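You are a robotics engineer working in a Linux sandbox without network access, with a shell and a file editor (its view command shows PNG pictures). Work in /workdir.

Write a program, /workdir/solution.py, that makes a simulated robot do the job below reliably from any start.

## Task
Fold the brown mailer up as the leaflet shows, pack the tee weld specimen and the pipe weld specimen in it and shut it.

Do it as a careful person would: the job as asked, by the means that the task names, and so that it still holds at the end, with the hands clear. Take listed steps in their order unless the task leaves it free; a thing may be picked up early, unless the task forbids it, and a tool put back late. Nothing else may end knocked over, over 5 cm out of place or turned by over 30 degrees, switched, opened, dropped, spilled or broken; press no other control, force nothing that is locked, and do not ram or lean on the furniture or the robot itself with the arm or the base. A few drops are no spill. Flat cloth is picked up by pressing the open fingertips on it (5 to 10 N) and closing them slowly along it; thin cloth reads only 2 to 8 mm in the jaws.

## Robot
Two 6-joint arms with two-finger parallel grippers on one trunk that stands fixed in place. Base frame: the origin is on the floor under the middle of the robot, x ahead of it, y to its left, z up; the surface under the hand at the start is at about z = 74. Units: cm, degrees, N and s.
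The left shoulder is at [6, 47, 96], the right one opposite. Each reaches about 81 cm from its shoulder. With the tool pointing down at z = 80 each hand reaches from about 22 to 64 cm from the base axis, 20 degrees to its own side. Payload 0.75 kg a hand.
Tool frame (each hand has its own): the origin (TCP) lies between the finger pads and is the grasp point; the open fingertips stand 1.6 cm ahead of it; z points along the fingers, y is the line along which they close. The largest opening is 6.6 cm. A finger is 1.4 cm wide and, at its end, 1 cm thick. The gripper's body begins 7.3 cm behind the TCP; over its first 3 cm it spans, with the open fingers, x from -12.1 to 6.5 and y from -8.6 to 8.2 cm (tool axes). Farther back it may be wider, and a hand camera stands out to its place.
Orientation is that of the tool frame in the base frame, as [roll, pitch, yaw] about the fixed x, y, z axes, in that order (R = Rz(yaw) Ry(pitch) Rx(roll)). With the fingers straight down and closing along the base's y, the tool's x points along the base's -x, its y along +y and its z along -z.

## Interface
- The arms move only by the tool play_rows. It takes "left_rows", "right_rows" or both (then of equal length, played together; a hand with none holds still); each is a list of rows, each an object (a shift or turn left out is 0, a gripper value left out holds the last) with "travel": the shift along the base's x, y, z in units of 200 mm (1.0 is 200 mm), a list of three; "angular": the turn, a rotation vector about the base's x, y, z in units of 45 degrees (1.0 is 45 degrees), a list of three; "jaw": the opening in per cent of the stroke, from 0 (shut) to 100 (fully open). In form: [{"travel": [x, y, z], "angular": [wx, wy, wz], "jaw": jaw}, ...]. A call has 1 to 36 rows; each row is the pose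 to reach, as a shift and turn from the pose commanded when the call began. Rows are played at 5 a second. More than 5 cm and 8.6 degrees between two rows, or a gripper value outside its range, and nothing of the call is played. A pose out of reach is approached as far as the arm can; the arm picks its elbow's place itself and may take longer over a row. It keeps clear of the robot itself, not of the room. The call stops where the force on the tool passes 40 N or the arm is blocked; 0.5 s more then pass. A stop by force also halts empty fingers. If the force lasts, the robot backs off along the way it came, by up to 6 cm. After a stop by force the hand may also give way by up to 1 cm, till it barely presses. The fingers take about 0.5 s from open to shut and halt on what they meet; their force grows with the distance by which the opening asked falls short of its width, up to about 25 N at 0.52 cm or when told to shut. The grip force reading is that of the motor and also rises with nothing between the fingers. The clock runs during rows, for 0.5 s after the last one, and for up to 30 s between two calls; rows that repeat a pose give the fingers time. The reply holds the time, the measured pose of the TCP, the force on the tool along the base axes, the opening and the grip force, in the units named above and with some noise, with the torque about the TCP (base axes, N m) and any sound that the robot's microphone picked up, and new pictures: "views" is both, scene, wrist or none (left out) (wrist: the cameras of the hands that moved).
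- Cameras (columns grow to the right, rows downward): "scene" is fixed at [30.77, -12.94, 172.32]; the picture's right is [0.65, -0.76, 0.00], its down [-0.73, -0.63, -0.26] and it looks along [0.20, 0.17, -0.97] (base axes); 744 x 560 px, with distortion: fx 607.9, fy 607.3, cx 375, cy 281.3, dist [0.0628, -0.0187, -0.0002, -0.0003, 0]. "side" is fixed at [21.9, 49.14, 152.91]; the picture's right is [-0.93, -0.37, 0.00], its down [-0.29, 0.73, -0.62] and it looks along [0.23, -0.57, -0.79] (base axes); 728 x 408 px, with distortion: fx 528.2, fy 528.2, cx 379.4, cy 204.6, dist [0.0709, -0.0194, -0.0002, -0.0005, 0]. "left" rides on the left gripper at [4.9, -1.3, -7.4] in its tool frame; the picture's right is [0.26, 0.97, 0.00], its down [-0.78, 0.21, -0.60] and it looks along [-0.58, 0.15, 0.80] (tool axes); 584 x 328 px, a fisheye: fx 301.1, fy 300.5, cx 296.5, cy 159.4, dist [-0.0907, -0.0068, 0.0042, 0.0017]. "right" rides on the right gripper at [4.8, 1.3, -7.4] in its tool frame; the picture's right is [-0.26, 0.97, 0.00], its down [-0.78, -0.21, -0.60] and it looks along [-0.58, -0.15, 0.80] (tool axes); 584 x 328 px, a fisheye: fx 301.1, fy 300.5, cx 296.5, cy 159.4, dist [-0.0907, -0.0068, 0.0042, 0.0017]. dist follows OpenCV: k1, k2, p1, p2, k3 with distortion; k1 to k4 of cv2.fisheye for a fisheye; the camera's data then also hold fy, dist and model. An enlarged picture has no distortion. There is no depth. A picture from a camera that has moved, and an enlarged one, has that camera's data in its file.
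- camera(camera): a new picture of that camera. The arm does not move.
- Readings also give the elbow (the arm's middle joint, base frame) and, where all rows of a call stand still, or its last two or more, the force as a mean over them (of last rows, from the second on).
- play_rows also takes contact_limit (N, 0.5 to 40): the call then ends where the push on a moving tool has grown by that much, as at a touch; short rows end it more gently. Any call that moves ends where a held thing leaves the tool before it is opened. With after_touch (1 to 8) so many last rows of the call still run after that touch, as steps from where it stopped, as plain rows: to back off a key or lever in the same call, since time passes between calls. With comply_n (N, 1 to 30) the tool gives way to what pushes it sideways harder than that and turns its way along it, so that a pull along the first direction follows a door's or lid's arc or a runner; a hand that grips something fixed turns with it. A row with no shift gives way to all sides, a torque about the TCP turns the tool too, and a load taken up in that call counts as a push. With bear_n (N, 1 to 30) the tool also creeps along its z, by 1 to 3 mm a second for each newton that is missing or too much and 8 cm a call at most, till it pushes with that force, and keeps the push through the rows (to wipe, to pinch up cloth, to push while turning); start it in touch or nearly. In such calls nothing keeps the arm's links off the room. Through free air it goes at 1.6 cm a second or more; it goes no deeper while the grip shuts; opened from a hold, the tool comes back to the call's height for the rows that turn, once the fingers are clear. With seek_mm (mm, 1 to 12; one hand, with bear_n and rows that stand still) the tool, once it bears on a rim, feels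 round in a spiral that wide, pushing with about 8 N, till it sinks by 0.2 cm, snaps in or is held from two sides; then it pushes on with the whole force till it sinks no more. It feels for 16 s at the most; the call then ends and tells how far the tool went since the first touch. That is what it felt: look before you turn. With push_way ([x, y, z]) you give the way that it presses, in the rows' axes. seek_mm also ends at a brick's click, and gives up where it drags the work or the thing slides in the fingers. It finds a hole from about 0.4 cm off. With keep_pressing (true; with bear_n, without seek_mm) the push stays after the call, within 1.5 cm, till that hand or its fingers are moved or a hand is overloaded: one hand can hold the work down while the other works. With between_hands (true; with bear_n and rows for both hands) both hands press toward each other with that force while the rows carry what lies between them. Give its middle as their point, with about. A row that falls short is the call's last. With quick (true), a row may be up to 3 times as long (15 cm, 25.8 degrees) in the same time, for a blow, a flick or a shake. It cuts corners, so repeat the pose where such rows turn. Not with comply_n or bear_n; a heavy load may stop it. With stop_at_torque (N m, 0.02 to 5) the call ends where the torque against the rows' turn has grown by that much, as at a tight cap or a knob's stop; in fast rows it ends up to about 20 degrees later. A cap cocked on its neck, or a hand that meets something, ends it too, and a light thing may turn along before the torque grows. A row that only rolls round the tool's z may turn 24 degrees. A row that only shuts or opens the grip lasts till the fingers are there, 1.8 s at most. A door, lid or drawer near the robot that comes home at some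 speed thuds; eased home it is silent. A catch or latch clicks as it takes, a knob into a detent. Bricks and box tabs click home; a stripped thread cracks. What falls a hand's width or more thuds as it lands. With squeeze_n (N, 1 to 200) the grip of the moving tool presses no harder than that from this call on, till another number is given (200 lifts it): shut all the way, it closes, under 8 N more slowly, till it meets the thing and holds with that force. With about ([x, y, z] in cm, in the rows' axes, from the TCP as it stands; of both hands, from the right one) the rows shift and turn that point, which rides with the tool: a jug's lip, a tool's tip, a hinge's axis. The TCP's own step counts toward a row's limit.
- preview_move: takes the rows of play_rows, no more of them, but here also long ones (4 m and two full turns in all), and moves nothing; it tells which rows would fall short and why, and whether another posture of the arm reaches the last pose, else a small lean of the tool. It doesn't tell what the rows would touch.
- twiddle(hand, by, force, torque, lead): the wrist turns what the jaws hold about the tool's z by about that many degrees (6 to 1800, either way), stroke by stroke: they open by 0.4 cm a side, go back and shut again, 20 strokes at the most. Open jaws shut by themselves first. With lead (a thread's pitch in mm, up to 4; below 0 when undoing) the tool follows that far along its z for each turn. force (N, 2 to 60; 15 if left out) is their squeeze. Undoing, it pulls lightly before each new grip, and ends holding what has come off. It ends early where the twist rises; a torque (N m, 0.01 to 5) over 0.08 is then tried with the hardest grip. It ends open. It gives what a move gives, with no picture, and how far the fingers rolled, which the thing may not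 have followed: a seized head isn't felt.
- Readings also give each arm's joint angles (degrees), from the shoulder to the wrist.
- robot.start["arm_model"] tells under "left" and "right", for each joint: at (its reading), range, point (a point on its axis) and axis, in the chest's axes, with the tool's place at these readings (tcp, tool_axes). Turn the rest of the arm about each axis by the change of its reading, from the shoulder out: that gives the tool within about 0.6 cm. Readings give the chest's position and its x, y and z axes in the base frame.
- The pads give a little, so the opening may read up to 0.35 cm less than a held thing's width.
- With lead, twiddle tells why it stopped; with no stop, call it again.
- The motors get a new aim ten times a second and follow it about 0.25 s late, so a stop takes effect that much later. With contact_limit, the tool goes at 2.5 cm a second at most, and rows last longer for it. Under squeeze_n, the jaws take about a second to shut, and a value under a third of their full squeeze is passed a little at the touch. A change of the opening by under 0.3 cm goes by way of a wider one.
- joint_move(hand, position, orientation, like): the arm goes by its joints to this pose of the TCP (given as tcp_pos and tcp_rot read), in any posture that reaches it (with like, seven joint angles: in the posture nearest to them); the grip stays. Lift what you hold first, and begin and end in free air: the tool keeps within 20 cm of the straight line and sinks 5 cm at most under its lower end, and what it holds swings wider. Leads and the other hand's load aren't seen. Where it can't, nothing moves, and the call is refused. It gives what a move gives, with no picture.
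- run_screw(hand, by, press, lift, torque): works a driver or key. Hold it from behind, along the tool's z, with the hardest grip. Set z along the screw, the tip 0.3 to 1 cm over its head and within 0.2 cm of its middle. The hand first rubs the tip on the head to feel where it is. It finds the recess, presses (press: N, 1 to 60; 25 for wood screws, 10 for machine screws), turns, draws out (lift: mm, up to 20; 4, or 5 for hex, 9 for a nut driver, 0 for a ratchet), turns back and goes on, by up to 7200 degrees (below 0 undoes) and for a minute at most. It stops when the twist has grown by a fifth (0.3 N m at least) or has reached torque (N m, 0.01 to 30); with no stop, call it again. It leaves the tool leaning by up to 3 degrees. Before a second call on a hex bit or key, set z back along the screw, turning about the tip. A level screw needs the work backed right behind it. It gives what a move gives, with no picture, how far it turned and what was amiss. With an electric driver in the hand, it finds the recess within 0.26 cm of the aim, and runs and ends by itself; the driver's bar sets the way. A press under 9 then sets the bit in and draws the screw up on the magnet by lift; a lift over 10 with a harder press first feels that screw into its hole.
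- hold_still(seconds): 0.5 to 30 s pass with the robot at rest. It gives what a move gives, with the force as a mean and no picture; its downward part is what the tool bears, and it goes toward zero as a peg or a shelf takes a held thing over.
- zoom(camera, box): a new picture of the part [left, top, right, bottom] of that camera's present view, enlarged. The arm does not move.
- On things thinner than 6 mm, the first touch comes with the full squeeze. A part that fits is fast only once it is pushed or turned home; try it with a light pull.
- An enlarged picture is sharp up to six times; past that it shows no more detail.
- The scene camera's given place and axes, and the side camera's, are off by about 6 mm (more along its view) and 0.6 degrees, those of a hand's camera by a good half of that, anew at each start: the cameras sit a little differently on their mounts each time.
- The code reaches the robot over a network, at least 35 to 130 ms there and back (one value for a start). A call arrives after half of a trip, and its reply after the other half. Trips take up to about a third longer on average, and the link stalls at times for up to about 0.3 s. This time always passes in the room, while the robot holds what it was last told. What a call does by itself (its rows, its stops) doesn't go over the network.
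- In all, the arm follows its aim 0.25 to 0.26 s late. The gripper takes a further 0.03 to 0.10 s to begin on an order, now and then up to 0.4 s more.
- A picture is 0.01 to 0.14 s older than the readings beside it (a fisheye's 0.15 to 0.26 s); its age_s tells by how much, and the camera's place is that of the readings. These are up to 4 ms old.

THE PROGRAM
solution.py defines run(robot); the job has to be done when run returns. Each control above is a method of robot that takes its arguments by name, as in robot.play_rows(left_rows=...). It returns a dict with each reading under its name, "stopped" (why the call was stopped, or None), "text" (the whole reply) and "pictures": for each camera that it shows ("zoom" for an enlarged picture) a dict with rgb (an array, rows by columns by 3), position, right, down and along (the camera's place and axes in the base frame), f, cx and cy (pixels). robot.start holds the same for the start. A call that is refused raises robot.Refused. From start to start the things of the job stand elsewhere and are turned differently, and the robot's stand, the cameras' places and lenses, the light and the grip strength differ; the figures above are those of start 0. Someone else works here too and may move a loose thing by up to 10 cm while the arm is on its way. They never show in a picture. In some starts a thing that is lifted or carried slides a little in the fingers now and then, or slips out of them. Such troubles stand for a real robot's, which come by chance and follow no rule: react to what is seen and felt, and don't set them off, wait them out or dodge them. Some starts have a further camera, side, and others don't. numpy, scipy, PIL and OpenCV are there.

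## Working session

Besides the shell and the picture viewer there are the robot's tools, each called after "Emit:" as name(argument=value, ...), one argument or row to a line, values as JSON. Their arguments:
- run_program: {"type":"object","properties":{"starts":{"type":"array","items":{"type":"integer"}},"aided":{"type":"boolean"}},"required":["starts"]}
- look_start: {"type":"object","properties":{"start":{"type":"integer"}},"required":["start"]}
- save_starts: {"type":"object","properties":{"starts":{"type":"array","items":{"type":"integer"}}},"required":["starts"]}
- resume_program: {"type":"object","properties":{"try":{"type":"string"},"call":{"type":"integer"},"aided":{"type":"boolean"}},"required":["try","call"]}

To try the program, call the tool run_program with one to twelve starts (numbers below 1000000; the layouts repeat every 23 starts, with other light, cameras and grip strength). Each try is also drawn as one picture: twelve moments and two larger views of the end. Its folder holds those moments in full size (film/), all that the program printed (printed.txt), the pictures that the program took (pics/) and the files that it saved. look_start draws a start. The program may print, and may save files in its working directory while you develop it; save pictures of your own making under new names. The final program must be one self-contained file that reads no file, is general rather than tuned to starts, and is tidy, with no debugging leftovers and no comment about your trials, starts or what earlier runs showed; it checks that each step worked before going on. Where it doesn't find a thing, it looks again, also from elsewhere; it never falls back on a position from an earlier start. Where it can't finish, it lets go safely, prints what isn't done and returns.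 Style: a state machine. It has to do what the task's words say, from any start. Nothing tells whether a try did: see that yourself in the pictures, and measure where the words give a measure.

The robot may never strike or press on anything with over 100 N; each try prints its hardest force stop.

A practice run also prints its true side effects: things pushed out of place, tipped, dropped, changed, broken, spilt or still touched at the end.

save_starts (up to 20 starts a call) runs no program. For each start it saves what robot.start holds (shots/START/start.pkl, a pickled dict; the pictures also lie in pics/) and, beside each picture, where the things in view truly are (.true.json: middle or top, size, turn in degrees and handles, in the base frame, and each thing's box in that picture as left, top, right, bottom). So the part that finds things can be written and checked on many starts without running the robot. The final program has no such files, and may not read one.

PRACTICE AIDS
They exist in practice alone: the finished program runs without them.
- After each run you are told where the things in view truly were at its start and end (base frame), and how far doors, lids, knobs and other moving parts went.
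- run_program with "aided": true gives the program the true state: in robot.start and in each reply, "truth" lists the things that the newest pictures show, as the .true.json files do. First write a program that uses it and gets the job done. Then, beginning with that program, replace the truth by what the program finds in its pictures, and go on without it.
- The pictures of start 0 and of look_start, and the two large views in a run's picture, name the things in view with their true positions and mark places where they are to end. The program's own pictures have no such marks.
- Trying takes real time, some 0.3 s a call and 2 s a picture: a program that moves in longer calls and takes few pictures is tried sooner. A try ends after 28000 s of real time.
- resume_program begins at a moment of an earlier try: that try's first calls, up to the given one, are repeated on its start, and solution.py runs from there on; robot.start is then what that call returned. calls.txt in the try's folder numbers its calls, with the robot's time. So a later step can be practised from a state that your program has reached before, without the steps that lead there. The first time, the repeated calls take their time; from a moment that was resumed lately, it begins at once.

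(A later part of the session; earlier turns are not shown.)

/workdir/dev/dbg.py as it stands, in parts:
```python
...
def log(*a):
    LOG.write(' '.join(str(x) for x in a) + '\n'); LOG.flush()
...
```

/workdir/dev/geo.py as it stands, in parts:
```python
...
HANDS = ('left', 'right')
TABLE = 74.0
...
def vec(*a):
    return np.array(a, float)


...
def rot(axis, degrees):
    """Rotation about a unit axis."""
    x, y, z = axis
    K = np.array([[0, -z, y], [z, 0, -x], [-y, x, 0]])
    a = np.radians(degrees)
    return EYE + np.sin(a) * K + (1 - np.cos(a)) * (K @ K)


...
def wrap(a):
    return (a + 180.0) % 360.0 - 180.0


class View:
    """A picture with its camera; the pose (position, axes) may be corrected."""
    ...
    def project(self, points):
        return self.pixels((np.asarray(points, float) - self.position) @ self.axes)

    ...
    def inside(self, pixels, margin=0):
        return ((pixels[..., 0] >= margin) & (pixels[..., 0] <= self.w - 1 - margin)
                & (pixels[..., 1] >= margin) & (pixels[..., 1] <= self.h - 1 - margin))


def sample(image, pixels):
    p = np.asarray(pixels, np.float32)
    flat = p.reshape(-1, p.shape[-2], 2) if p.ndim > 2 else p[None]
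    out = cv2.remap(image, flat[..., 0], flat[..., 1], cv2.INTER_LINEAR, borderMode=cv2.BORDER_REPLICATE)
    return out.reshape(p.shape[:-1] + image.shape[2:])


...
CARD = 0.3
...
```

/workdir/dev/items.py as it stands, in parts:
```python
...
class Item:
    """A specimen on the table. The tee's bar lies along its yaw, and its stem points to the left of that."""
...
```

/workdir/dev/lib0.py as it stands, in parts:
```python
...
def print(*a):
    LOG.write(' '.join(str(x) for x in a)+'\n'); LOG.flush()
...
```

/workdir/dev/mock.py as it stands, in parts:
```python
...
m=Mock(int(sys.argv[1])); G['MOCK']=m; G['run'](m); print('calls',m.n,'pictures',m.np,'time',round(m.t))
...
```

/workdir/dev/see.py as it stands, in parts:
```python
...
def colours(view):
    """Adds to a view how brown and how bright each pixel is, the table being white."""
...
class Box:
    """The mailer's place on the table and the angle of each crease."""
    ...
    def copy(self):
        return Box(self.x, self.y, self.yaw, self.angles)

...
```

```bash
cd /workdir; cat dev/mock.py | head -120; cat dev/bs.py
```

```text
"""Kinematic stand-in: python3 dev/mock.py START  (runs solution.py in w/mock)"""
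import sys,os,pickle,json,copy
WD='/workdir/w/mock'+(sys.argv[1] if len(sys.argv)>2 else ''); os.makedirs(WD,exist_ok=True); os.chdir(WD)
G={'__name__':'sol'}; exec(compile(open('/workdir/solution.py').read(),'solution.py','exec'),G); globals().update({k:v for k,v in G.items() if not k.startswith('__')})
class Refused(Exception): pass
class Mock:
    Refused=Refused
    def __init__(s,st):
        s.start=pickle.load(open(f'/workdir/shots/{st}/start.pkl','rb')); s.t=0; s.n=0; s.np=0
        s.things=json.load(open(f'/workdir/shots/{st}/pics/000_scene.true.json'))['things']; s.start['truth']=s.things
        t=[t for t in s.things if t['name']=='brown mailer'][0]; s.box=Box(*t['centre'][:2],t['yaw'])
        s.a={h:Arm(h,s.start) for h in HANDS}; s.cmd={h:a.read for h,a in s.a.items()}; s.q={h:a.q.copy() for h,a in s.a.items()}; s.jaw={h:6.6 for h in HANDS}
        s.mount={}
        for h,a in s.a.items():
            v=View(s.start['pictures'][h]); p,R=a.read; s.mount[h]=((v.position-p)@R,R.T@v.axes)
        s.trace=[]; s.boxes={}
    def reply(s,text='click'):
        r=dict(stopped=None,text=text,clock=s.t,pictures={},truth=s.things); s.n+=1
        for h,a in s.a.items():
            p,R=a.chain(s.q[h])[:2]; p[2]=max(p[2],74.0+1.0*abs(R[2,1])*(1+s.jaw[h]/2)+0.7*abs(R[2,0]))
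            r.update({h+'_tcp_pos':list(p-1.6*R[:,2]),h+'_tcp_rot':list(Rotation.from_matrix(R).as_euler('xyz',degrees=True)),h+'_joint angles':list(np.insert(s.q[h],2,0)),h+'_finger_gap':max(s.jaw[h],getattr(s,'width',0)),h+'_ft_force':[0,0,0],h+'_gripper_force':0})
        return r
    def joint_move(s,hand,position,orientation,like=None):
        R=from_euler(orientation); p=vec(*position)+1.6*R[:,2]; q=s.a[hand].solve(p,R,vec(*like)[JOINTS],0)
        assert q is not None; s.q[hand]=q; s.cmd[hand]=(p,R); s.t+=2; return s.reply()
    def play_rows(s,left_rows=None,right_rows=None,views=None,**k):
        json.dumps([left_rows,right_rows,k]); out={}
        for h,rows in (('left',left_rows),('right',right_rows)):
            if rows is None: continue
            assert 1<=len(rows)<=36; p0,R0=s.cmd[h]; p0=p0-1.6*R0[:,2]; pl,Rl=p0,R0; out[h]=[]
            for r in rows:
                p=p0+20*vec(*r['travel']); R=rot_of(np.radians(45*vec(*r['angular'])))@R0
                assert np.linalg.norm(p-pl)<=5 and np.degrees(np.linalg.norm(rotvec(R@Rl.T)))<=8.6,'row too long'; pl,Rl=p,R
                q=s.a[h].solve(p+1.6*R[:,2],R,s.q[h],0); assert q is not None,('reach',h,p); s.q[h]=q; s.jaw[h]=r['jaw']*.066; s.cmd[h]=(p+1.6*R[:,2],R); out[h].append((*s.cmd[h],s.jaw[h],q))
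        assert len({len(v) for v in out.values()})==1
        n=len(next(iter(out.values())))
        for i in range(n): s.trace.append({h:out[h][i] if h in out else (*s.cmd[h],s.jaw[h],s.q[h]) for h in HANDS}|{'tag':G.get('TAG',[''])[0],'call':s.n+1})
        s.t+=0.5+0.2*n; r=s.reply()
        if views in('wrist','both'): r['pictures']={h:s.pic(h) for h in out}
        return r
    def hold_still(s,seconds): s.t+=seconds; return s.reply()
    def pic(s,cam,box=None):
        p=dict(s.start['pictures'][cam]); s.np+=1
        if cam in HANDS:
            t,R=s.a[cam].chain(s.q[cam])[:2]; ax=R@s.mount[cam][1]; p.update(position=t+R@s.mount[cam][0],right=ax[:,0],down=ax[:,1],along=ax[:,2])
        if box is not None:
            k=744/(box[2]-box[0]); p=dict(p,f=p['f']*k,fy=None,cx=(p['cx']-box[0])*k,cy=(p['cy']-box[1])*k,dist=None,model=None,rgb=np.zeros((int((box[3]-box[1])*k),744,3),np.uint8))
        v=View(p); im=np.full_like(p['rgb'],200); pl=placements(s.box.angles)
        for n in NAMES:
            P=s.box.world(edge_points(PANELS[n][3],0.1)[0]@pl[n][0].T+pl[n][1]); cv2.fillPoly(im,[np.round(np.clip(v.project(P),-3e3,3e3)*16).astype(np.int32)],(190,150,100),cv2.LINE_AA,4)
        p['rgb']=im; return p
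    def camera(s,camera): s.n+=1; return dict(pictures={camera:s.pic(camera)},text='',truth=s.things)
    def zoom(s,camera,box): s.n+=1; return dict(pictures={'zoom':s.pic(camera,box)},text='',truth=s.things)
G['Arm'].order_for=lambda self,q,way: self.chain(q-self.offset)[:2]
m=Mock(int(sys.argv[1])); G['MOCK']=m; G['run'](m); print('calls',m.n,'pictures',m.np,'time',round(m.t))
if len(sys.argv)<3 or sys.argv[2]=='c': exec(open('/workdir/dev/clear.py').read())
"""bs.py RUN [all] : batch summary"""
import sys,glob,re
for d in sorted(glob.glob('/workdir/runs/%s*'%sys.argv[1]),key=lambda d:int(d.split('start')[1])):
    st=int(d.split('start')[1]); print('--- %s (layout %d)'%(d.split('/')[-1],st%23)); state=''; last=None
    try: L=open(d+'/log.txt').read().split('\n')
    except FileNotFoundError: continue
    for l in L:
        if l.startswith('>>'): state=l[3:]; continue
        show=l.startswith(('!!','==')) or (len(sys.argv)>2 and l.startswith(('LOOK','table','ITEMS','CLOSE')))
        if l.startswith('LOOK') and (re.search(r'err .',l) or ',' in l.split(']')[0]): show=True
        if l.startswith(('ITEMS','CLOSE')) and any(abs(float(a))>0.5 or abs(float(b))>0.5 or abs(float(c))>8 for a,b,c in re.findall(r'err\((\S+) (\S+) (\S+)\)',l)): show=True
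        if 'left the tool' in l and 'locking' in state or 'not reached: making' in l: show=False
        if 'thud' in l: show=True
        if show:
            key=re.sub(r'[#t]\d+','',l)
            if key!=last: print('  [%s] %s'%(re.sub(r' the','',state),l[:170]))
            last=key
```

```bash
cd /workdir; cat >> dev/mock.py <<'E'
if os.environ.get('ELBOW'):
    cal={}
    for l in open('log.txt'):
        mm=re.match(r'  (\S+) #(\d+)',l)
        if mm: cal[int(mm.group(2))]=mm.group(1)
    worst={}
    for f in m.trace:
        for h in HANDS:
            k=(f['tag'],cal.get(f['call'],'?'),h); worst[k]=min(worst.get(k,99),f[h][3][1])
    print([(k,round(v)) for k,v in worst.items() if v<float(os.environ['ELBOW'])])
E
time (OMP_NUM_THREADS=1 ELBOW=-12 python3 dev/mock.py 8 n & OMP_NUM_THREADS=1 ELBOW=-12 python3 dev/mock.py 14 n; wait); tail -2 w/mock8/log.txt w/mock14/log.txt
```

```text
calls 410 pictures 72 time 789
[(('calibrating', '?', 'left'), -14), (('calibrating', '?', 'right'), -14), (('finding the specimens', 'survey', 'left'), -14), (('finding the specimens', 'survey', 'right'), -14), (('making room', 'pick.travel', 'left'), -14), (('making room', 'pick.travel', 'right'), -14), (('making room', 'pick', 'left'), -14), (('making room', 'pick', 'right'), -14), (('making room', 'stow', 'left'), -14), (('making room', 'stow', 'right'), -14), (('making room', 'stow.rise', 'left'), -14), (('making room', 'stow.rise', 'right'), -14), (('making room', 'stow.travel', 'left'), -14), (('making room', 'stow.travel', 'right'), -14), (('folding the tuck flap', 'fold_tuck.travel', 'left'), -14), (('folding the tuck flap', 'fold_tuck.travel', 'right'), -18), (('folding the tuck flap', 'fold_tuck', 'left'), -14), (('folding the tuck flap', 'fold_tuck.sweep', 'left'), -14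), (('folding the tuck flap', 'look.travel', 'left'), -14)]
calls 423 pictures 75 time 808
[(('calibrating', '?', 'left'), -14), (('calibrating', '?', 'right'), -14), (('finding the specimens', 'survey', 'left'), -14), (('finding the specimens', 'survey', 'right'), -14), (('making room', 'pick.travel', 'left'), -14), (('making room', 'pick.travel', 'right'), -14), (('making room', 'pick', 'left'), -14), (('making room', 'pick', 'right'), -14), (('making room', 'stow', 'left'), -14), (('making room', 'stow', 'right'), -14), (('making room', 'stow.rise', 'left'), -14), (('making room', 'stow.rise', 'right'), -14), (('making room', 'stow.travel', 'left'), -14), (('making room', 'stow.travel', 'right'), -14), (('squaring the blank', 'look.travel', 'right'), -17), (('raising a wing', 'peel_wing', 'right'), -12), (('raising a wing', 'look.travel', 'right'), -17), (('lifting the lid', 'lift_lid', 'right'), -13), (('lifting the lid', 'look.travel', 'right'), -17), (('raising the front wall', 'raise_front', 'right'), -17), (('raising the front wall', 'look.travel', 'right'), -13), (('folding the front wall', 'hold_flap', 'right'), -13), (('folding the front wall', 'press', 'right'), -13), (('folding the front wall', 'look.travel', 'right'), -13), (('folding the back wall', 'hold_flap', 'right'), -13), (('folding the back wall', 'press', 'right'), -13), (('folding the back wall', 'look.travel', 'right'), -13), (('folding the right ears', 'hold_wall', 'right'), -13), (('folding the right ears', 'look.travel', 'right'), -13), (('folding the left ears', 'look.travel', 'right'), -13), (('raising the left side', 'hold_wall', 'right'), -12), (('raising the left side', 'look.travel', 'right'), -13), (('locking the right side', 'hold_wall', 'right'), -13), (('locking the right side', 'roll_side.travel',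 'right'), -13), (('locking the right side', 'leave_wall', 'right'), -13), (('locking the right side', 'look.travel', 'right'), -13), (('locking the left side', 'hold_wall', 'right'), -12), (('locking the left side', 'look.travel', 'right'), -13), (('packing the tee specimen', 'look.travel', 'right'), -13), (('packing the pipe specimen', 'pick.travel', 'right'), -13), (('packing the pipe specimen', 'pick', 'right'), -13), (('packing the pipe specimen', 'pack', 'right'), -13), (('packing the pipe specimen', 'pack.travel', 'right'), -13), (('packing the pipe specimen', 'look.travel', 'right'), -13), (('folding the right wing', 'fold_wing.travel', 'right'), -13), (('folding the right wing', 'fold_wing', 'right'), -13), (('folding the right wing', 'look.travel', 'right'), -13), (('folding the left wing', 'look.travel', 'right'), -13), (('folding the tuck flap', 'fold_tuck.travel', 'left'), -14), (('folding the tuck flap', 'fold_tuck.travel', 'right'), -23), (('folding the tuck flap', 'fold_tuck', 'left'), -14), (('folding the tuck flap', '?', 'left'), -14), (('folding the tuck flap', 'fold_tuck.sweep', 'left'), -14), (('folding the tuck flap', 'look.travel', 'left'), -14), (('folding the tuck flap', 'look.travel', 'right'), -13), (('shutting the lid', 'look.travel', 'right'), -13)]
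real	0m39.891s
user	1m12.535s
sys	0m1.023s
tail: option used in invalid context -- 2
```

```bash
cd /workdir; cat > dev/lib.py <<'E'
import pickle,sys,glob,time
exec(''.join(open(f'/workdir/src/{p}.py').read() for p in 'geo arm see cali room fit items hands folds pack states'.split()))
np.set_printoptions(precision=2,suppress=True,linewidth=180)
def mkview(d):
    v=View.__new__(View); v.__dict__.update(d); return colours(v)
def mkbox(d):
    b=Box(d['x'],d['y'],d['yaw']); b.angles.update(d['angles']); return b
def load(f):
    d=pickle.load(open(f,'rb')); d['views']=[mkview(v) for v in d['views']]
    if d.get('box'): d['box']=mkbox(d['box'])
    return d
def sheet(tiles,cols,path='/workdir/w/a.png'):
    h=max(t.shape[0] for t in tiles); w=max(t.shape[1] for t in tiles); rows=-(-len(tiles)//cols)
    S=np.zeros((rows*h,cols*w,3),np.uint8)
    for i,t in enumerate(tiles): S[i//cols*h:i//cols*h+t.shape[0],i%cols*w:i%cols*w+t.shape[1]]=t
    cv2.imwrite(path,S[...,::-1])
E
cat > w/t2.py <<'E'
exec(open('/workdir/dev/lib.py').read())
tiles=[]
for r in sorted(glob.glob('/workdir/runs/056*')):
    f=sorted(glob.glob(r+'/items*.pkl'))[0]; d=load(f)
    for n in ('tee','pipe'):
        t=d['truth'][n]; v=d['views'][0 if t[1]<0 else 1]; p=v.project(vec(t[0],t[1],74.8)); k=v.f[0]/np.linalg.norm(v.position-vec(t[0],t[1],74))
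        M=np.array([[160/(12*k),0,80-p[0]*160/(12*k)],[0,160/(12*k),80-p[1]*160/(12*k)]])
        tile=cv2.warpAffine(v.rgb,M,(160,160)); cv2.putText(tile,'%s %.1fpx/cm'%(r[-2:],k),(2,12),0,0.4,(255,0,0)); tiles.append(tile)
sheet(tiles,8)
tiles=[]
for f in sorted(glob.glob('/workdir/runs/056*/close*.pkl'))[:12]:
    d=load(f); v=d['views'][0]; t=d['truth'][d['name']]; p=v.project(vec(t[0],t[1],75.6)); im=v.rgb.copy(); cv2.circle(im,tuple(p.astype(int).tolist()),2,(255,0,0),-1); tiles.append(cv2.resize(im,None,fx=0.66,fy=0.66))
sheet(tiles,3,'/workdir/w/b.png')
E
python3 w/t2.py
```

```text
(no output)
```

View /workdir/w/a.png

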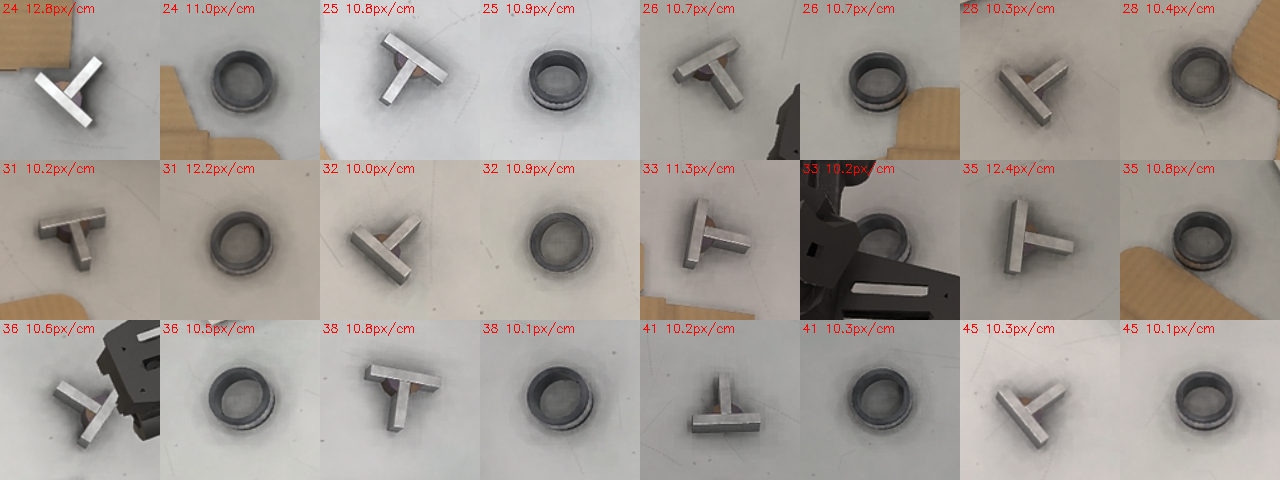

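View /workdir/w/b.png

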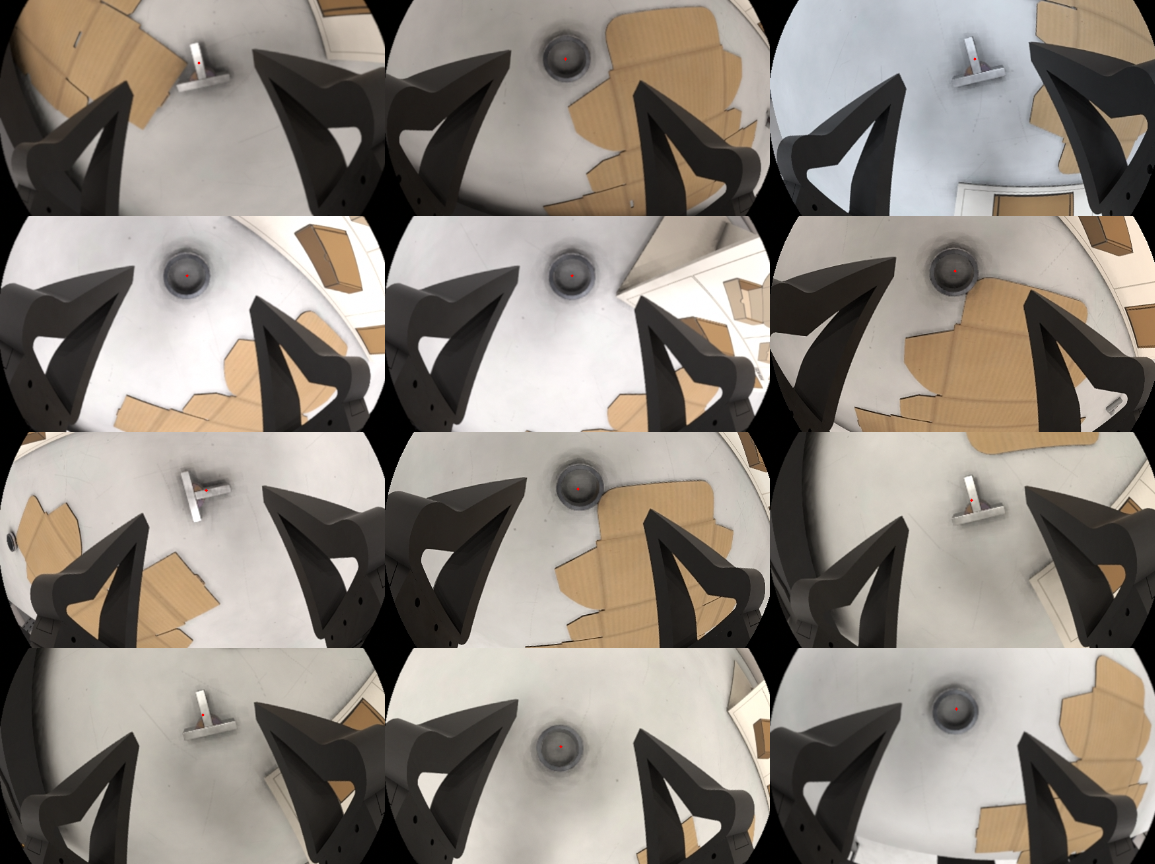

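```bash
cd /workdir; sed -n '5,42p' runs/056_start25/log.txt | cut -c1-200; echo; sed -n '5,30p' runs/056_start31/log.txt | cut -c1-200
```

```text
  survey #71 t110 r[31.9 0.4 18.2] e[-0.1 0.1 0.2] g6.6 |
table flat [29.5  0.  74. ] leaflet 232 59.0 in way ['tee', 'pipe']
>> making room #75 t110
   grip tee right tilt 16 width 0.8
  pick.travel #76 t113 r[20. 11.3 9.3] e[0.1 -0.1 0.] g6.6 |
  pick #79 t116 r[19.9 11.4 3.4] e[-0. 0.1 0.1] g6.6 |
  pick #81 t118 r[19.9 11.4 0.4] e[-0. 0.1 0.1] g6.6 |
  pick #82 t121 r[19.8 11.3 0.2] e[-0.1 -0. -0.1] g0.7 |
  pick #83 t122 r[19.8 11.2 3.1] e[-0.1 -0.1 -0.2] g0.7 | tee(41.6 -25.6 77.7 108 1)
  stow #84 t124 r[25.3 12.8 0.6] e[0.1 0.1 0.1] g0.7 | tee(43.2 -31.0 75.3 107 0)
  stow #85 t126 r[25.3 12.7 0.5] e[0.1 -0. -0.] g6.6 | tee(43.2 -31.0 74.8 107 0)
  stow.rise #86 t127 r[25.3 12.8 8.4] e[0.1 0.1 -0.1] g6.6 |
  stow.travel #87 t129 r[31.8 0.5 18.2] e[-0.1 0.2 0.2] g6.6 |
!! not reached: making room
>> making room #87 t129
   grip pipe left tilt 16 width 4.2
  pick.travel #88 t138 l[-21.7 22.2 9.2] e[-0.1 -0.1 -0.1] g6.6 |
  pick #91 t141 l[-21.6 22.3 3.3] e[-0. -0. 0.] g6.6 | pipe(54.2 17.6 74.8 -26 0)
  pick #94 t144 l[-21.5 22.3 0.4] e[0. -0.1 0.1] g6.6 | pipe(58.3 20.2 74.8 -21 0)
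  pick #95 t146 l[-21.5 22.2 0.3] e[0. -0.1 -0.] g0.0 |
!! trouble: the pipe specimen is not in the fingers @ ['clear', 'stow', 'pick']
  withdraw #96 t149 l[-21.2 20.2 9.8] e[-0.2 -0. -0.2] g2.0 |
  withdraw #97 t152 r[32.1 0.3 28.1] e[0.1 0. 0.1] g6.6 |
  look.travel #98 t156 r[22. -2. 19.3] e[0. 0.2 0.3] g6.6 l[-22. -1.8 19.2] e[0. 0.1 0.2] g6.6 |
LOOK #102 q[0.68] (29.5 -6.0 -90)  | err
!! not reached: making room
>> making room #105 t157
   grip pipe left tilt 16 width 4.2
  pick.travel #106 t170 l[-26. 29.5 9.3] e[-0.1 0. -0.] g6.6 |
  pick #109 t173 l[-26. 29.4 3.3] e[-0. -0. -0.] g6.6 |
  pick #111 t175 l[-25.9 29.4 0.3] e[-0. -0.1 -0.] g6.6 |
  pick #112 t177 l[-25.7 29.4 0.3] e[0.2 -0.1 -0.] g4.1 | pipe(58.4 19.8 74.8 -22 1)
  pick #113 t178 l[-25.9 29.4 3.] e[0. -0.1 -0.3] g4.1 | pipe(58.4 20.0 77.6 -22 0)
  stow #114 t180 l[-28.9 22.7 0.5] e[0.1 -0.1 0.] g4.1 | pipe(51.7 22.9 75.1 -22 1)
  stow #115 t182 l[-28.9 22.7 0.4] e[0. -0.1 -0.1] g6.6 | pipe(51.7 22.9 74.8 -22 0)
  stow.rise #116 t184 l[-28.9 22.8 8.5] e[-0. 0. -0.] g6.6 |
  stow.travel #117 t190 l[-43.9 0.9 18.2] e[0.1 0.2 0.2] g6.6 |
>> squaring the blank #117 t190

  survey #71 t111 r[19.7 32.2 18.] e[-0. 0. 0.] g6.6 |
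table flat [35. -6. 74.] leaflet 211 52.0 in way ['tee', 'pipe']
>> making room #75 t111
   grip tee right tilt 16 width 0.8
  pick.travel #76 t116 r[8.8 29.2 9.4] e[0.1 -0.1 0.1] g6.6 |
  pick #79 t119 r[8.7 29.2 3.5] e[-0.1 -0. 0.2] g6.6 |
  pick #83 t124 r[8.6 29.4 0.3] e[-0.1 0.1 -0.] g6.6 |
  pick #84 t126 r[8.5 29.4 0.3] e[-0.2 0.1 0.] g0.7 |
  pick #85 t128 r[8.8 29.3 3.] e[0. 0. -0.3] g0.7 | tee(39.8 -32.1 77.5 20 1)
!! #86 stopped in row 8 (right hand): the held thing left the tool; the commanded pose is now the []
  stow #87 t131 r[9.7 38.7 3.3] e[0. -0. 0.] g0.0 | tee(40.0 -34.3 74.8 21 0)
!! trouble: stopped in row 8 (right hand): the held thing left the tool; the commanded pose is now the measured  @ ['clear', 'stow']
  withdraw #88 t133 l[-5.6 -39.5 27.9] e[-0.1 0. -0.1] g6.6 |
  withdraw #89 t136 r[9.7 41. 12.9] e[0.2 0. -0.] g2.0 |
  look.travel #90 t141 r[11.3 19.3 19.1] e[-0.2 0.1 0.1] g6.6 l[-3.2 -22.1 19.2] e[-0.1 0.2 0.2] g6.6 |
LOOK #94 q[0.71] (37.9 -1.2 -161)  | err
!! not reached: making room
>> making room #97 t142
   grip tee right tilt 16 width 0.8
  pick.travel #98 t152 r[9.6 31.5 9.2] e[0. 0. -0.1] g6.6 |
  pick #101 t155 r[9.5 31.5 3.4] e[-0.1 0. 0.1] g6.6 |
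  pick #104 t159 r[9.6 31.5 0.4] e[0. -0. 0.1] g6.6 |
  pick #105 t161 r[9.6 31.5 0.3] e[0. 0. 0.] g0.7 | tee(39.8 -34.6 74.8 21 0)
  pick #106 t163 r[9.8 31.5 3.1] e[0.2 -0. -0.2] g0.7 | tee(39.6 -34.6 77.6 21 1)
  stow #107 t166 r[11.4 48.9 0.4] e[0.3 -0.4 -0.1] g0.7 | tee(43.9 -51.7 74.9 21 1)
  stow #108 t168 r[11.2 49. 0.4] e[0.1 -0.3 -0.1] g6.6 |
```

```bash
cd /workdir; cat > w/det.py <<'E'
HEIGHT = 1.6
FINE, PATCH = 0.125, 28


def from_above(view, middle, half, step, z):
    """A square of a level plane as the view shows it: its points, and how light and how brown they are."""
    n = int(half / step)
    points = np.dstack([*np.mgrid[-n:n + 1, -n:n + 1] * step, np.zeros((2 * n + 1,) * 2)]) + (*middle[:2], z)
    pixels = view.project(points)
    return points, np.log(sample(view.light, pixels) + 0.15), sample(view.brown, pixels), view.inside(pixels)


def likeness(name, yaw, lean):
    """A specimen seen from above in the plane of its top: top, whole figure and the shade around its foot.

    lean: where its foot appears against its top.
    """
    grid = np.mgrid[-PATCH:PATCH + 1, -PATCH:PATCH + 1].transpose(1, 2, 0) * FINE

    def cover(shift, welds):
        x, y = ((grid - shift) @ rot(Z, yaw)[:2, :2]).transpose(2, 0, 1)
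        if name == 'pipe':
            depth = 0.23 - np.abs(np.hypot(x, y) - 1.87)
        else:
            depth = np.maximum(np.minimum(2.5 - np.abs(x), 0.4 - np.abs(y + 1.7)), np.minimum(0.4 - np.abs(x), 2.1 - np.abs(y)))
            depth = np.maximum(depth, np.minimum(welds - np.hypot(x, y + 1.3), y + 1.3))
        return np.clip(0.5 + depth / (1.5 * FINE), 0, 1).astype(np.float32)

    layers = [cover(f * lean, 1.2) for f in np.linspace(0, 1, 5)]
    return cover(0, 0), np.max(layers, 0), cv2.GaussianBlur(layers[-1], (0, 0), 0.8 / FINE)


def match_item(view, name, middle, half, yaws, on_card=False):
    """The specimen's best place near a point, and how like it the view is there (at most 1)."""
    z = TABLE + HEIGHT + CARD * on_card
    points, light, brown, seen = from_above(view, middle, half + PATCH * FINE, FINE, z)
    card = cv2.dilate(cv2.erode((brown > 0.55).astype(np.uint8), np.ones((9, 9))), np.ones((13, 13))) > 0
    if not on_card and not card.all():
        light = np.where(card, np.percentile(light[~card], 70), light).astype(np.float32)
    lean = (view.position[:2] - middle[:2]) * HEIGHT / (view.position[2] - z)
    disc = (np.hypot(*np.mgrid[-PATCH:PATCH + 1, -PATCH:PATCH + 1]) <= PATCH).astype(np.float32)
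    best = (-1, None)
    for yaw in yaws:
        top, figure, shade = likeness(name, yaw, lean)
        for gleam in ((0.5, 1.0) if name == 'tee' else (0.0,)):
            model = (gleam - 1) * top - (figure - top) - K[name] * shade * (1 - figure)
            score = np.nan_to_num(cv2.matchTemplate(light, model, cv2.TM_CCOEFF_NORMED, mask=disc if MASK else None), posinf=0, neginf=0)
            i, j = np.unravel_index(score.argmax(), score.shape)
            if score[i, j] > best[0]:
                best = (score[i, j], Item(name, *points[i + PATCH, j + PATCH, :2], yaw))
    return best


def dark_spots(view, middle, half, count=10):
    points, light, brown, seen = from_above(view, middle, half, 0.4, TABLE + HEIGHT / 2)
    light = np.where(brown > 0.55, np.percentile(light[seen], 75), light).astype(np.float32)
    around = cv2.morphologyEx(cv2.GaussianBlur(light, (0, 0), 1.5), cv2.MORPH_CLOSE, cv2.getStructuringElement(cv2.MORPH_ELLIPSE, (19, 19)))
    dark = cv2.GaussianBlur(around - light, (0, 0), 3) * seen * (around > np.log(0.6))
    peaks = (dark == cv2.dilate(dark, np.ones((9, 9)))) & (dark > 0.06)
    return points[peaks][np.argsort(-dark[peaks])[:count]]


def find_item(view, name, middle, half):
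    found = [match_item(view, name, spot, 1.6, range(0, 360, 20) if name == 'tee' else [0]) for spot in dark_spots(view, middle, half)]
    found.sort(key=lambda f: -f[0])
    out = []
    for score, item in found[:3]:
        out.append(match_item(view, name, item.place, 0.6, item.yaw + np.arange(-12, 13, 3) if name == 'tee' else [0]))
    return sorted(out, key=lambda f: -f[0])
K = dict(tee=1.2, pipe=1.6); MASK = False
E
cat > w/t3.py <<'E'
exec(open('/workdir/dev/lib.py').read()); exec(open('/workdir/w/det.py').read())
def show(n,t,out):
    good=[o for o in out if np.hypot(o[1].x-t[0],o[1].y-t[1])<1.5]; bad=[o for o in out if o not in good]
    s='%s '%n
    if good: sc,i=good[0]; s+='%.2f (%4.1f %4.1f %3.0f)'%(sc,i.x-t[0],i.y-t[1],wrap(i.yaw-t[2]) if n=='tee' else 0)
    else: s+='MISSED            '
    return s+' bad %.2f | '%max([o[0] for o in bad],default=0)
t0=time.time()
for f in sorted(glob.glob('/workdir/runs/056*/items*.pkl')):
    if 'start24' in f or 'start35' in f or 'start36' in f or 'start38' in f:
        if f!=sorted(glob.glob(f.rsplit('/',1)[0]+'/items*.pkl'))[0]: continue
    d=load(f); o=f[-15:-4]+' '
    for n in ('tee','pipe'):
        out=[x for v,y in zip(d['views'],(-24,24)) for x in find_item(v,n,vec(50,y,74),36)]; out.sort(key=lambda f:-f[0]); o+=show(n,d['truth'][n],out)
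    print(o)
print(time.time()-t0)
for f in sorted(glob.glob('/workdir/runs/056*/close*.pkl')):
    d=load(f); n=d['name']; t=d['truth'][n]; print(f[-15:-4],show(n,t,find_item(d['views'][0],n,vec(t[0]+1,t[1]-1,74),14)),'other %.2f'%find_item(d['views'][0],'tee' if n=='pipe' else 'pipe',vec(t[0]+1,t[1]-1,74),14)[0][0])
E
python3 w/t3.py
```

```text
24/items075 tee 0.71 (-0.0 -0.1  -1) bad 0.79 | pipe 0.88 ( 0.2 -0.1   0) bad 0.60 | 
25/items075 tee 0.89 ( 0.0  0.1  -1) bad 0.73 | pipe 0.91 (-0.1  0.0   0) bad 0.59 | 
25/items105 tee 0.92 ( 0.2  0.1  -0) bad 0.74 | pipe 0.90 (-0.3  0.2   0) bad 0.63 | 
25/items137 tee 0.92 ( 0.2  0.1  -0) bad 0.74 | pipe 0.91 (-0.3  0.1   0) bad 0.63 | 
26/items075 tee 0.91 (-0.1  0.1  -1) bad 0.83 | pipe 0.90 (-0.2  0.1   0) bad 0.70 | 
28/items075 tee 0.91 (-0.3 -0.1   1) bad 0.77 | pipe 0.87 ( 0.3 -0.1   0) bad 0.59 | 
31/items075 tee 0.90 ( 0.2  0.2   1) bad 0.73 | pipe 0.90 (-0.1  0.3   0) bad 0.65 | 
31/items097 tee 0.90 ( 0.2  0.2  -0) bad 0.73 | pipe 0.90 (-0.1  0.3   0) bad 0.72 | 
31/items203 tee 0.91 ( 0.3  0.5  -0) bad 0.75 | pipe 0.86 ( 0.1  0.2   0) bad 0.65 | 
32/items075 tee 0.92 ( 0.2  0.2   0) bad 0.78 | pipe 0.88 (-0.2  0.1   0) bad 0.61 | 
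33/items075 tee 0.92 ( 0.0  0.1   1) bad 0.84 | pipe MISSED             bad 0.63 | 
35/items075 tee 0.88 (-0.1 -0.2  -0) bad 0.75 | pipe 0.90 ( 0.1 -0.1   0) bad 0.63 | 
36/items075 tee MISSED             bad 0.80 | pipe 0.92 ( 0.0 -0.1   0) bad 0.60 | 
38/items075 tee 0.91 (-0.1  0.1   2) bad 0.79 | pipe 0.90 ( 0.1 -0.0   0) bad 0.59 | 
41/items075 tee 0.90 (-0.3 -0.1   0) bad 0.78 | pipe 0.87 ( 0.1 -0.0   0) bad 0.61 | 
45/items075 tee 0.88 (-0.3 -0.3  -1) bad 0.77 | pipe 0.90 ( 0.2 -0.3   0) bad 0.61 | 
79.51594376564026
24/close078 tee MISSED             bad 0.64 |  other 0.45
24/close091 pipe 0.79 ( 0.3  0.2   0) bad 0.31 |  other 0.76
25/close078 tee 0.77 ( 0.0 -0.2   2) bad 0.76 |  other 0.47
25/close090 pipe 0.79 ( 0.3  0.2   0) bad 0.38 |  other 0.78
25/close108 pipe 0.79 ( 0.1  0.3   0) bad 0.55 |  other 0.78
26/close078 pipe 0.76 ( 0.1  0.3   0) bad 0.41 |  other 0.77
28/close078 tee 0.84 (-0.2 -0.2   1) bad 0.51 |  other 0.41
28/close090 pipe 0.79 ( 0.5  0.2   0) bad 0.33 |  other 0.74
31/close078 tee 0.81 ( 0.1  0.2   1) bad 0.54 |  other 0.46
31/close100 tee 0.79 ( 0.1  0.2  -0) bad 0.54 |  other 0.45
31/close113 pipe 0.74 (-0.1  0.2   0) bad 0.52 |  other 0.78
32/close078 pipe 0.80 ( 0.0  0.3   0) bad 0.39 |  other 0.77
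33/close078 tee MISSED             bad 0.54 |  other 0.48
35/close078 pipe 0.78 ( 0.4  0.1   0) bad 0.46 |  other 0.74
36/close078 pipe 0.79 ( 0.4  0.1   0) bad 0.43 |  other 0.76
38/close078 tee 0.83 (-0.1 -0.1   2) bad 0.55 |  other 0.45
41/close078 tee 0.84 (-0.0 -0.1   0) bad 0.53 |  other 0.42
41/close091 pipe 0.78 ( 0.4  0.1   0) bad 0.45 |  other 0.77
45/close078 tee 0.85 (-0.1 -0.3  -1) bad 0.53 |  other 0.52
```

```bash
cd /workdir; cat > w/det.py <<'E'
HEIGHT = 1.6


def details(image, step):
    return cv2.GaussianBlur(image, (0, 0), S1 / step) - cv2.GaussianBlur(image, (0, 0), S2 / step)


def likeness(name, yaw, lean, grid, step):
    """A specimen seen in the plane of its top, its foot shifted by lean: its top, and how it darkens the rest."""
    def cover(shift, welds):
        x, y = ((grid - shift) @ rot(Z, yaw)[:2, :2]).transpose(2, 0, 1)
        if name == 'pipe':
            depth = 0.23 - np.abs(np.hypot(x, y) - 1.87)
        else:
            depth = np.maximum(np.minimum(2.5 - np.abs(x), 0.4 - np.abs(y + 1.7)), np.minimum(0.4 - np.abs(x), 2.1 - np.abs(y)))
            depth = np.maximum(depth, np.minimum(welds - np.hypot(x, y + 1.3), y + 1.3))
        return np.clip(0.5 + depth / step, 0, 1).astype(np.float32)

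    layers = [cover(f * lean, 1.2) for f in np.linspace(0, 1, 4)]
    top, figure = cover(0, 0), np.max(layers, 0)
    return top, figure - top + K[name] * cv2.GaussianBlur(layers[-1], (0, 0), 0.8 / step) * (1 - figure)


def match_item(view, name, middle, half, step, yaws, on_card=False):
    """A specimen's best place within half of a point, and how like it the view is there (at most 1)."""
    z, n, m = TABLE + HEIGHT + CARD * on_card, int((half + 4) / step), int(4 / step)
    grid = np.mgrid[-n:n + 1, -n:n + 1].transpose(1, 2, 0) * step
    pixels = view.project(np.dstack([grid + middle[:2], np.full(grid.shape[:2], z)]))
    light = np.log(sample(view.light, pixels) + 0.15)
    card = (sample(view.brown, pixels) > 0.55).astype(np.uint8)
    card = cv2.dilate(cv2.erode(card, np.ones((int(1.2 / step),) * 2)), np.ones((int(1.7 / step),) * 2))
    known = (view.inside(pixels) & ((card == 0) | on_card)).astype(np.float32)
    around = cv2.GaussianBlur(light * known, (0, 0), 1 / step) / (cv2.GaussianBlur(known, (0, 0), 1 / step) + 1e-4)
    light = details(np.where(known > 0, light, around), step) * known
    patch = grid[n - m:n + m + 1, n - m:n + m + 1]
    disc = (np.linalg.norm(patch, axis=2) < RAD[name]).astype(np.float32)
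    energy = np.sqrt(np.maximum(cv2.matchTemplate(light * light, disc, cv2.TM_CCORR), 0) + FLOOR ** 2 * disc.sum())
    lean, best = (view.position[:2] - middle[:2]) * HEIGHT / (view.position[2] - z), (-1, None)
    for yaw in yaws if name == 'tee' else [0]:
        top, shade = likeness(name, yaw, lean, patch, step)
        for gleam in GLEAM[name]:
            model = details(gleam * top - shade, step) * disc
            score = cv2.matchTemplate(light, model / np.linalg.norm(model), cv2.TM_CCORR) / energy
            i, j = np.unravel_index(score.argmax(), score.shape)
            if score[i, j] > best[0]:
                best = (score[i, j], Item(name, *grid[i + m, j + m] + middle[:2], yaw))
    return best


def find_item(view, name, middle, radius):
    tile = 9 if not view.fisheye else 4
    steps = np.arange(-radius + tile, radius + tile, 2 * tile)
    spots = [middle + vec(x, y, 0) for x in steps for y in steps]
    found = [match_item(view, name, spot, tile, 0.25, range(0, 360, 15)) for spot in spots if view.inside(view.project(spot), -40)]
    found.sort(key=lambda f: -f[0])
    return sorted([match_item(view, name, item.place, 0.6, 0.1, item.yaw + np.arange(-10, 11, 2.5)) for _, item in found[:3]], key=lambda f: -f[0])
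K = dict(tee=1.2, pipe=1.6); S1, S2, FLOOR = 0.12, 0.7, 0.02; RAD = dict(tee=3.6, pipe=3.2); GLEAM = dict(tee=(-0.4, 0.3), pipe=(-1.0,))
E
cat > w/t3.py <<'E'
exec(open('/workdir/dev/lib.py').read()); exec(open('/workdir/w/det.py').read()); exec(' '.join(sys.argv[1:]))
def show(n,t,out):
    good=[o for o in out if np.hypot(o[1].x-t[0],o[1].y-t[1])<1.5]; bad=[o for o in out if o not in good]
    s='%s '%n
    if good: sc,i=good[0]; s+='%.2f (%4.1f %4.1f %3.0f)'%(sc,i.x-t[0],i.y-t[1],wrap(i.yaw-t[2]) if n=='tee' else 0)
    else: s+='MISSED            '
    return s+' bad %.2f | '%max([o[0] for o in bad],default=0)
t0=time.time()
for r in sorted(glob.glob('/workdir/runs/056*')):
    f=sorted(glob.glob(r+'/items*.pkl'))[0]
    d=load(f); o=f[-15:-4]+' '
    for n in ('tee','pipe'):
        out=[x for v,y in zip(d['views'],(-24,24)) for x in find_item(v,n,vec(50,y,74),27)]; out.sort(key=lambda f:-f[0]); o+=show(n,d['truth'][n],out)
    print(o)
print(time.time()-t0)
for f in sorted(glob.glob('/workdir/runs/056*/close*.pkl')):
    d=load(f); n=d['name']; t=d['truth'][n]; print(f[-15:-4],show(n,t,find_item(d['views'][0],n,vec(t[0]+1,t[1]-1,74),12)),'other %.2f'%find_item(d['views'][0],'tee' if n=='pipe' else 'pipe',vec(t[0]+1,t[1]-1,74),12)[0][0])
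E
OMP_NUM_THREADS=1 python3 w/t3.py
```

```text
24/items075 tee 0.87 (-0.0 -0.1   1) bad 0.52 | pipe 0.84 ( 0.3 -0.0   0) bad 0.41 | 
25/items075 tee 0.93 ( 0.1  0.1   0) bad 0.62 | pipe 0.88 (-0.2  0.0   0) bad 0.42 | 
26/items075 tee 0.88 (-0.1  0.0  -1) bad 0.66 | pipe 0.87 (-0.2  0.1   0) bad 0.45 | 
28/items075 tee 0.92 (-0.3 -0.1  -1) bad 0.65 | pipe 0.84 ( 0.3 -0.0   0) bad 0.43 | 
31/items075 tee 0.85 ( 0.2  0.3   1) bad 0.57 | pipe 0.89 (-0.1  0.3   0) bad 0.46 | 
32/items075 tee 0.92 ( 0.2  0.3   1) bad 0.61 | pipe 0.86 (-0.1  0.1   0) bad 0.41 | 
33/items075 tee 0.93 ( 0.0  0.1   2) bad 0.66 | pipe 0.65 (-0.4  0.1   0) bad 0.40 | 
35/items075 tee 0.91 (-0.1 -0.2   1) bad 0.60 | pipe 0.86 ( 0.1 -0.1   0) bad 0.43 | 
36/items075 tee 0.67 (-0.2  0.0   0) bad 0.62 | pipe 0.91 ( 0.1 -0.2   0) bad 0.47 | 
38/items075 tee 0.89 (-0.1  0.1  -0) bad 0.61 | pipe 0.87 ( 0.1 -0.0   0) bad 0.47 | 
41/items075 tee 0.89 (-0.3 -0.1   1) bad 0.64 | pipe 0.83 ( 0.0 -0.0   0) bad 0.43 | 
45/items075 tee 0.91 (-0.3 -0.3   1) bad 0.63 | pipe 0.86 ( 0.2 -0.3   0) bad 0.40 | 
24.314420700073242
24/close078 tee 0.83 ( 0.0 -0.1   1) bad 0.41 |  other 0.32
24/close091 pipe 0.71 ( 0.4  0.2   0) bad 0.33 |  other 0.40
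25/close078 tee 0.85 ( 0.0 -0.1   0) bad 0.47 |  other 0.42
25/close090 pipe 0.69 ( 0.2  0.2   0) bad 0.32 |  other 0.44
25/close108 pipe 0.70 ( 0.2  0.2   0) bad 0.36 |  other 0.47
26/close078 pipe 0.63 ( 0.2  0.2   0) bad 0.31 |  other 0.46
28/close078 tee 0.87 (-0.2 -0.2   1) bad 0.55 |  other 0.44
28/close090 pipe 0.70 ( 0.6  0.1   0) bad 0.31 |  other 0.43
31/close078 tee 0.86 ( 0.1  0.2   1) bad 0.45 |  other 0.39
31/close100 tee 0.85 ( 0.1  0.2   2) bad 0.40 |  other 0.38
31/close113 pipe 0.60 ( 0.1  0.1   0) bad 0.38 |  other 0.62
32/close078 pipe 0.71 ( 0.1  0.2   0) bad 0.32 |  other 0.49
33/close078 tee 0.86 (-0.1  0.1   2) bad 0.50 |  other 0.38
35/close078 pipe 0.66 ( 0.5  0.0   0) bad 0.31 |  other 0.49
36/close078 pipe 0.70 ( 0.4  0.1   0) bad 0.31 |  other 0.48
38/close078 tee 0.87 (-0.2 -0.1   2) bad 0.39 |  other 0.33
41/close078 tee 0.88 (-0.1 -0.1   1) bad 0.53 |  other 0.45
41/close091 pipe 0.66 ( 0.5  0.0   0) bad 0.32 |  other 0.54
45/close078 tee 0.84 (-0.1 -0.3  -2) bad 0.53 |  other 0.38
```

```bash
cd /workdir; python3 - <<'E'
s=open('w/det.py').read()
s=s.replace("""def likeness(name, yaw, lean, grid, step):""","""def likeness(name, yaw, eye, grid, step):""")
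s=s.replace("""    def cover(shift, welds):
        x, y = ((grid - shift) @ rot""","""    def cover(down, welds):
        x, y = ((grid + (grid - eye[:2]) * down / eye[2]) @ rot""")
s=s.replace("cover(f * lean, 1.2) for f in np.linspace(0, 1, 4)","cover(down, 1.2) for down in np.linspace(0, HEIGHT, 4)")
s=s.replace("lean, best = (view.position[:2] - middle[:2]) * HEIGHT / (view.position[2] - z), (-1, None)","eye, best = view.position - (*middle[:2], z), (-1, None)").replace("likeness(name, yaw, lean, patch","likeness(name, yaw, eye, patch")
open('w/det.py','w').write(s)
E
(OMP_NUM_THREADS=1 python3 w/t3.py > w/o1 &  OMP_NUM_THREADS=1 python3 w/t3.py "K['pipe']=2.2;K['tee']=1.6;S2=0.6" > w/o2; wait); cut -c1-90 w/o1 | paste - w/o2 | cut -c1-190
```

```text
24/items075 tee 0.87 (-0.0 -0.1   1) bad 0.53 | pipe 0.84 ( 0.3 -0.0   0) bad 0.40 | 	24/items075 tee 0.89 (-0.0 -0.1   1) bad 0.54 | pipe 0.83 ( 0.2 -0.1   0) bad 0.38 | 
25/items075 tee 0.93 ( 0.1  0.1   0) bad 0.61 | pipe 0.88 (-0.2  0.0   0) bad 0.42 | 	25/items075 tee 0.94 ( 0.1  0.1   0) bad 0.62 | pipe 0.87 (-0.2  0.0   0) bad 0.43 | 
26/items075 tee 0.88 (-0.1  0.0  -1) bad 0.66 | pipe 0.87 (-0.2  0.1   0) bad 0.45 | 	26/items075 tee 0.87 (-0.1  0.0  -1) bad 0.64 | pipe 0.85 (-0.2  0.1   0) bad 0.44 | 
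28/items075 tee 0.92 (-0.3 -0.1  -1) bad 0.65 | pipe 0.85 ( 0.3 -0.0   0) bad 0.43 | 	28/items075 tee 0.92 (-0.3 -0.1  -1) bad 0.62 | pipe 0.84 ( 0.3 -0.0   0) bad 0.44 | 
31/items075 tee 0.85 ( 0.2  0.3   1) bad 0.58 | pipe 0.89 (-0.1  0.3   0) bad 0.46 | 	31/items075 tee 0.83 ( 0.2  0.3   1) bad 0.55 | pipe 0.88 (-0.1  0.3   0) bad 0.44 | 
32/items075 tee 0.92 ( 0.2  0.3   1) bad 0.61 | pipe 0.86 (-0.1  0.1   0) bad 0.42 | 	32/items075 tee 0.92 ( 0.2  0.3   1) bad 0.59 | pipe 0.86 (-0.2  0.1   0) bad 0.39 | 
33/items075 tee 0.93 ( 0.0  0.1   2) bad 0.66 | pipe 0.65 (-0.3  0.1   0) bad 0.41 | 	33/items075 tee 0.93 ( 0.0  0.1   2) bad 0.64 | pipe 0.62 (-0.3  0.1   0) bad 0.39 | 
35/items075 tee 0.91 (-0.1 -0.2   1) bad 0.61 | pipe 0.86 ( 0.1 -0.1   0) bad 0.44 | 	35/items075 tee 0.93 (-0.1 -0.2   1) bad 0.59 | pipe 0.85 ( 0.1 -0.1   0) bad 0.44 | 
36/items075 tee 0.67 (-0.2  0.0   0) bad 0.62 | pipe 0.91 ( 0.1 -0.2   0) bad 0.47 | 	36/items075 tee 0.68 (-0.2  0.0   0) bad 0.60 | pipe 0.90 (-0.0 -0.2   0) bad 0.46 | 
38/items075 tee 0.89 (-0.1  0.2  -0) bad 0.61 | pipe 0.87 ( 0.1 -0.0   0) bad 0.45 | 	38/items075 tee 0.88 (-0.0  0.1   2) bad 0.58 | pipe 0.86 ( 0.1 -0.0   0) bad 0.43 | 
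41/items075 tee 0.89 (-0.3 -0.1   1) bad 0.65 | pipe 0.83 ( 0.0 -0.0   0) bad 0.43 | 	41/items075 tee 0.89 (-0.3 -0.1   1) bad 0.62 | pipe 0.83 ( 0.0 -0.0   0) bad 0.44 | 
45/items075 tee 0.91 (-0.3 -0.3   1) bad 0.63 | pipe 0.86 ( 0.1 -0.3   0) bad 0.40 | 	45/items075 tee 0.92 (-0.3 -0.2   1) bad 0.60 | pipe 0.84 ( 0.1 -0.3   0) bad 0.40 | 
25.247039079666138	22.803831100463867
24/close078 tee 0.82 ( 0.0 -0.1   1) bad 0.39 |  other 0.38	24/close078 tee 0.85 ( 0.0 -0.1   1) bad 0.37 |  other 0.36
24/close091 pipe 0.80 ( 0.4  0.2   0) bad 0.38 |  other 0.43	24/close091 pipe 0.80 ( 0.4  0.2   0) bad 0.35 |  other 0.39
25/close078 tee 0.84 ( 0.0 -0.1   0) bad 0.46 |  other 0.43	25/close078 tee 0.86 ( 0.0 -0.1   0) bad 0.49 |  other 0.40
25/close090 pipe 0.78 ( 0.2  0.2   0) bad 0.36 |  other 0.46	25/close090 pipe 0.78 ( 0.2  0.2   0) bad 0.33 |  other 0.49
25/close108 pipe 0.78 ( 0.2  0.2   0) bad 0.35 |  other 0.49	25/close108 pipe 0.78 ( 0.2  0.2   0) bad 0.32 |  other 0.48
26/close078 pipe 0.71 ( 0.2  0.2   0) bad 0.33 |  other 0.50	26/close078 pipe 0.71 ( 0.2  0.2   0) bad 0.31 |  other 0.49
28/close078 tee 0.86 (-0.2 -0.2   1) bad 0.54 |  other 0.46	28/close078 tee 0.88 (-0.2 -0.2   1) bad 0.57 |  other 0.45
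28/close090 pipe 0.77 ( 0.6  0.1   0) bad 0.34 |  other 0.48	28/close090 pipe 0.77 ( 0.6  0.1   0) bad 0.32 |  other 0.47
31/close078 tee 0.86 ( 0.1  0.2   1) bad 0.46 |  other 0.43	31/close078 tee 0.87 ( 0.1  0.2   1) bad 0.42 |  other 0.40
31/close100 tee 0.85 ( 0.1  0.2   2) bad 0.45 |  other 0.42	31/close100 tee 0.86 ( 0.1  0.2   2) bad 0.48 |  other 0.39
31/close113 pipe 0.70 ( 0.1  0.1   0) bad 0.37 |  other 0.60	31/close113 pipe 0.69 ( 0.1  0.1   0) bad 0.36 |  other 0.61
32/close078 pipe 0.79 ( 0.1  0.2   0) bad 0.37 |  other 0.46	32/close078 pipe 0.79 ( 0.0  0.3   0) bad 0.35 |  other 0.50
33/close078 tee 0.85 (-0.1  0.0   2) bad 0.48 |  other 0.36	33/close078 tee 0.88 (-0.1  0.1   2) bad 0.48 |  other 0.36
35/close078 pipe 0.75 ( 0.5  0.0   0) bad 0.29 |  other 0.49	35/close078 pipe 0.74 ( 0.5  0.0   0) bad 0.28 |  other 0.47
36/close078 pipe 0.77 ( 0.4  0.1   0) bad 0.33 |  other 0.43	36/close078 pipe 0.76 ( 0.4  0.1   0) bad 0.29 |  other 0.48
38/close078 tee 0.88 (-0.2 -0.1   2) bad 0.44 |  other 0.37	38/close078 tee 0.88 (-0.2 -0.1   2) bad 0.42 |  other 0.35
41/close078 tee 0.87 (-0.1 -0.1   1) bad 0.49 |  other 0.47	41/close078 tee 0.90 (-0.1 -0.1   1) bad 0.50 |  other 0.47
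41/close091 pipe 0.75 ( 0.5  0.0   0) bad 0.34 |  other 0.53	41/close091 pipe 0.75 ( 0.5  0.0   0) bad 0.31 |  other 0.56
45/close078 tee 0.84 (-0.1 -0.3  -2) bad 0.56 |  other 0.40	45/close078 tee 0.86 (-0.1 -0.3  -2) bad 0.54 |  other 0.39
```

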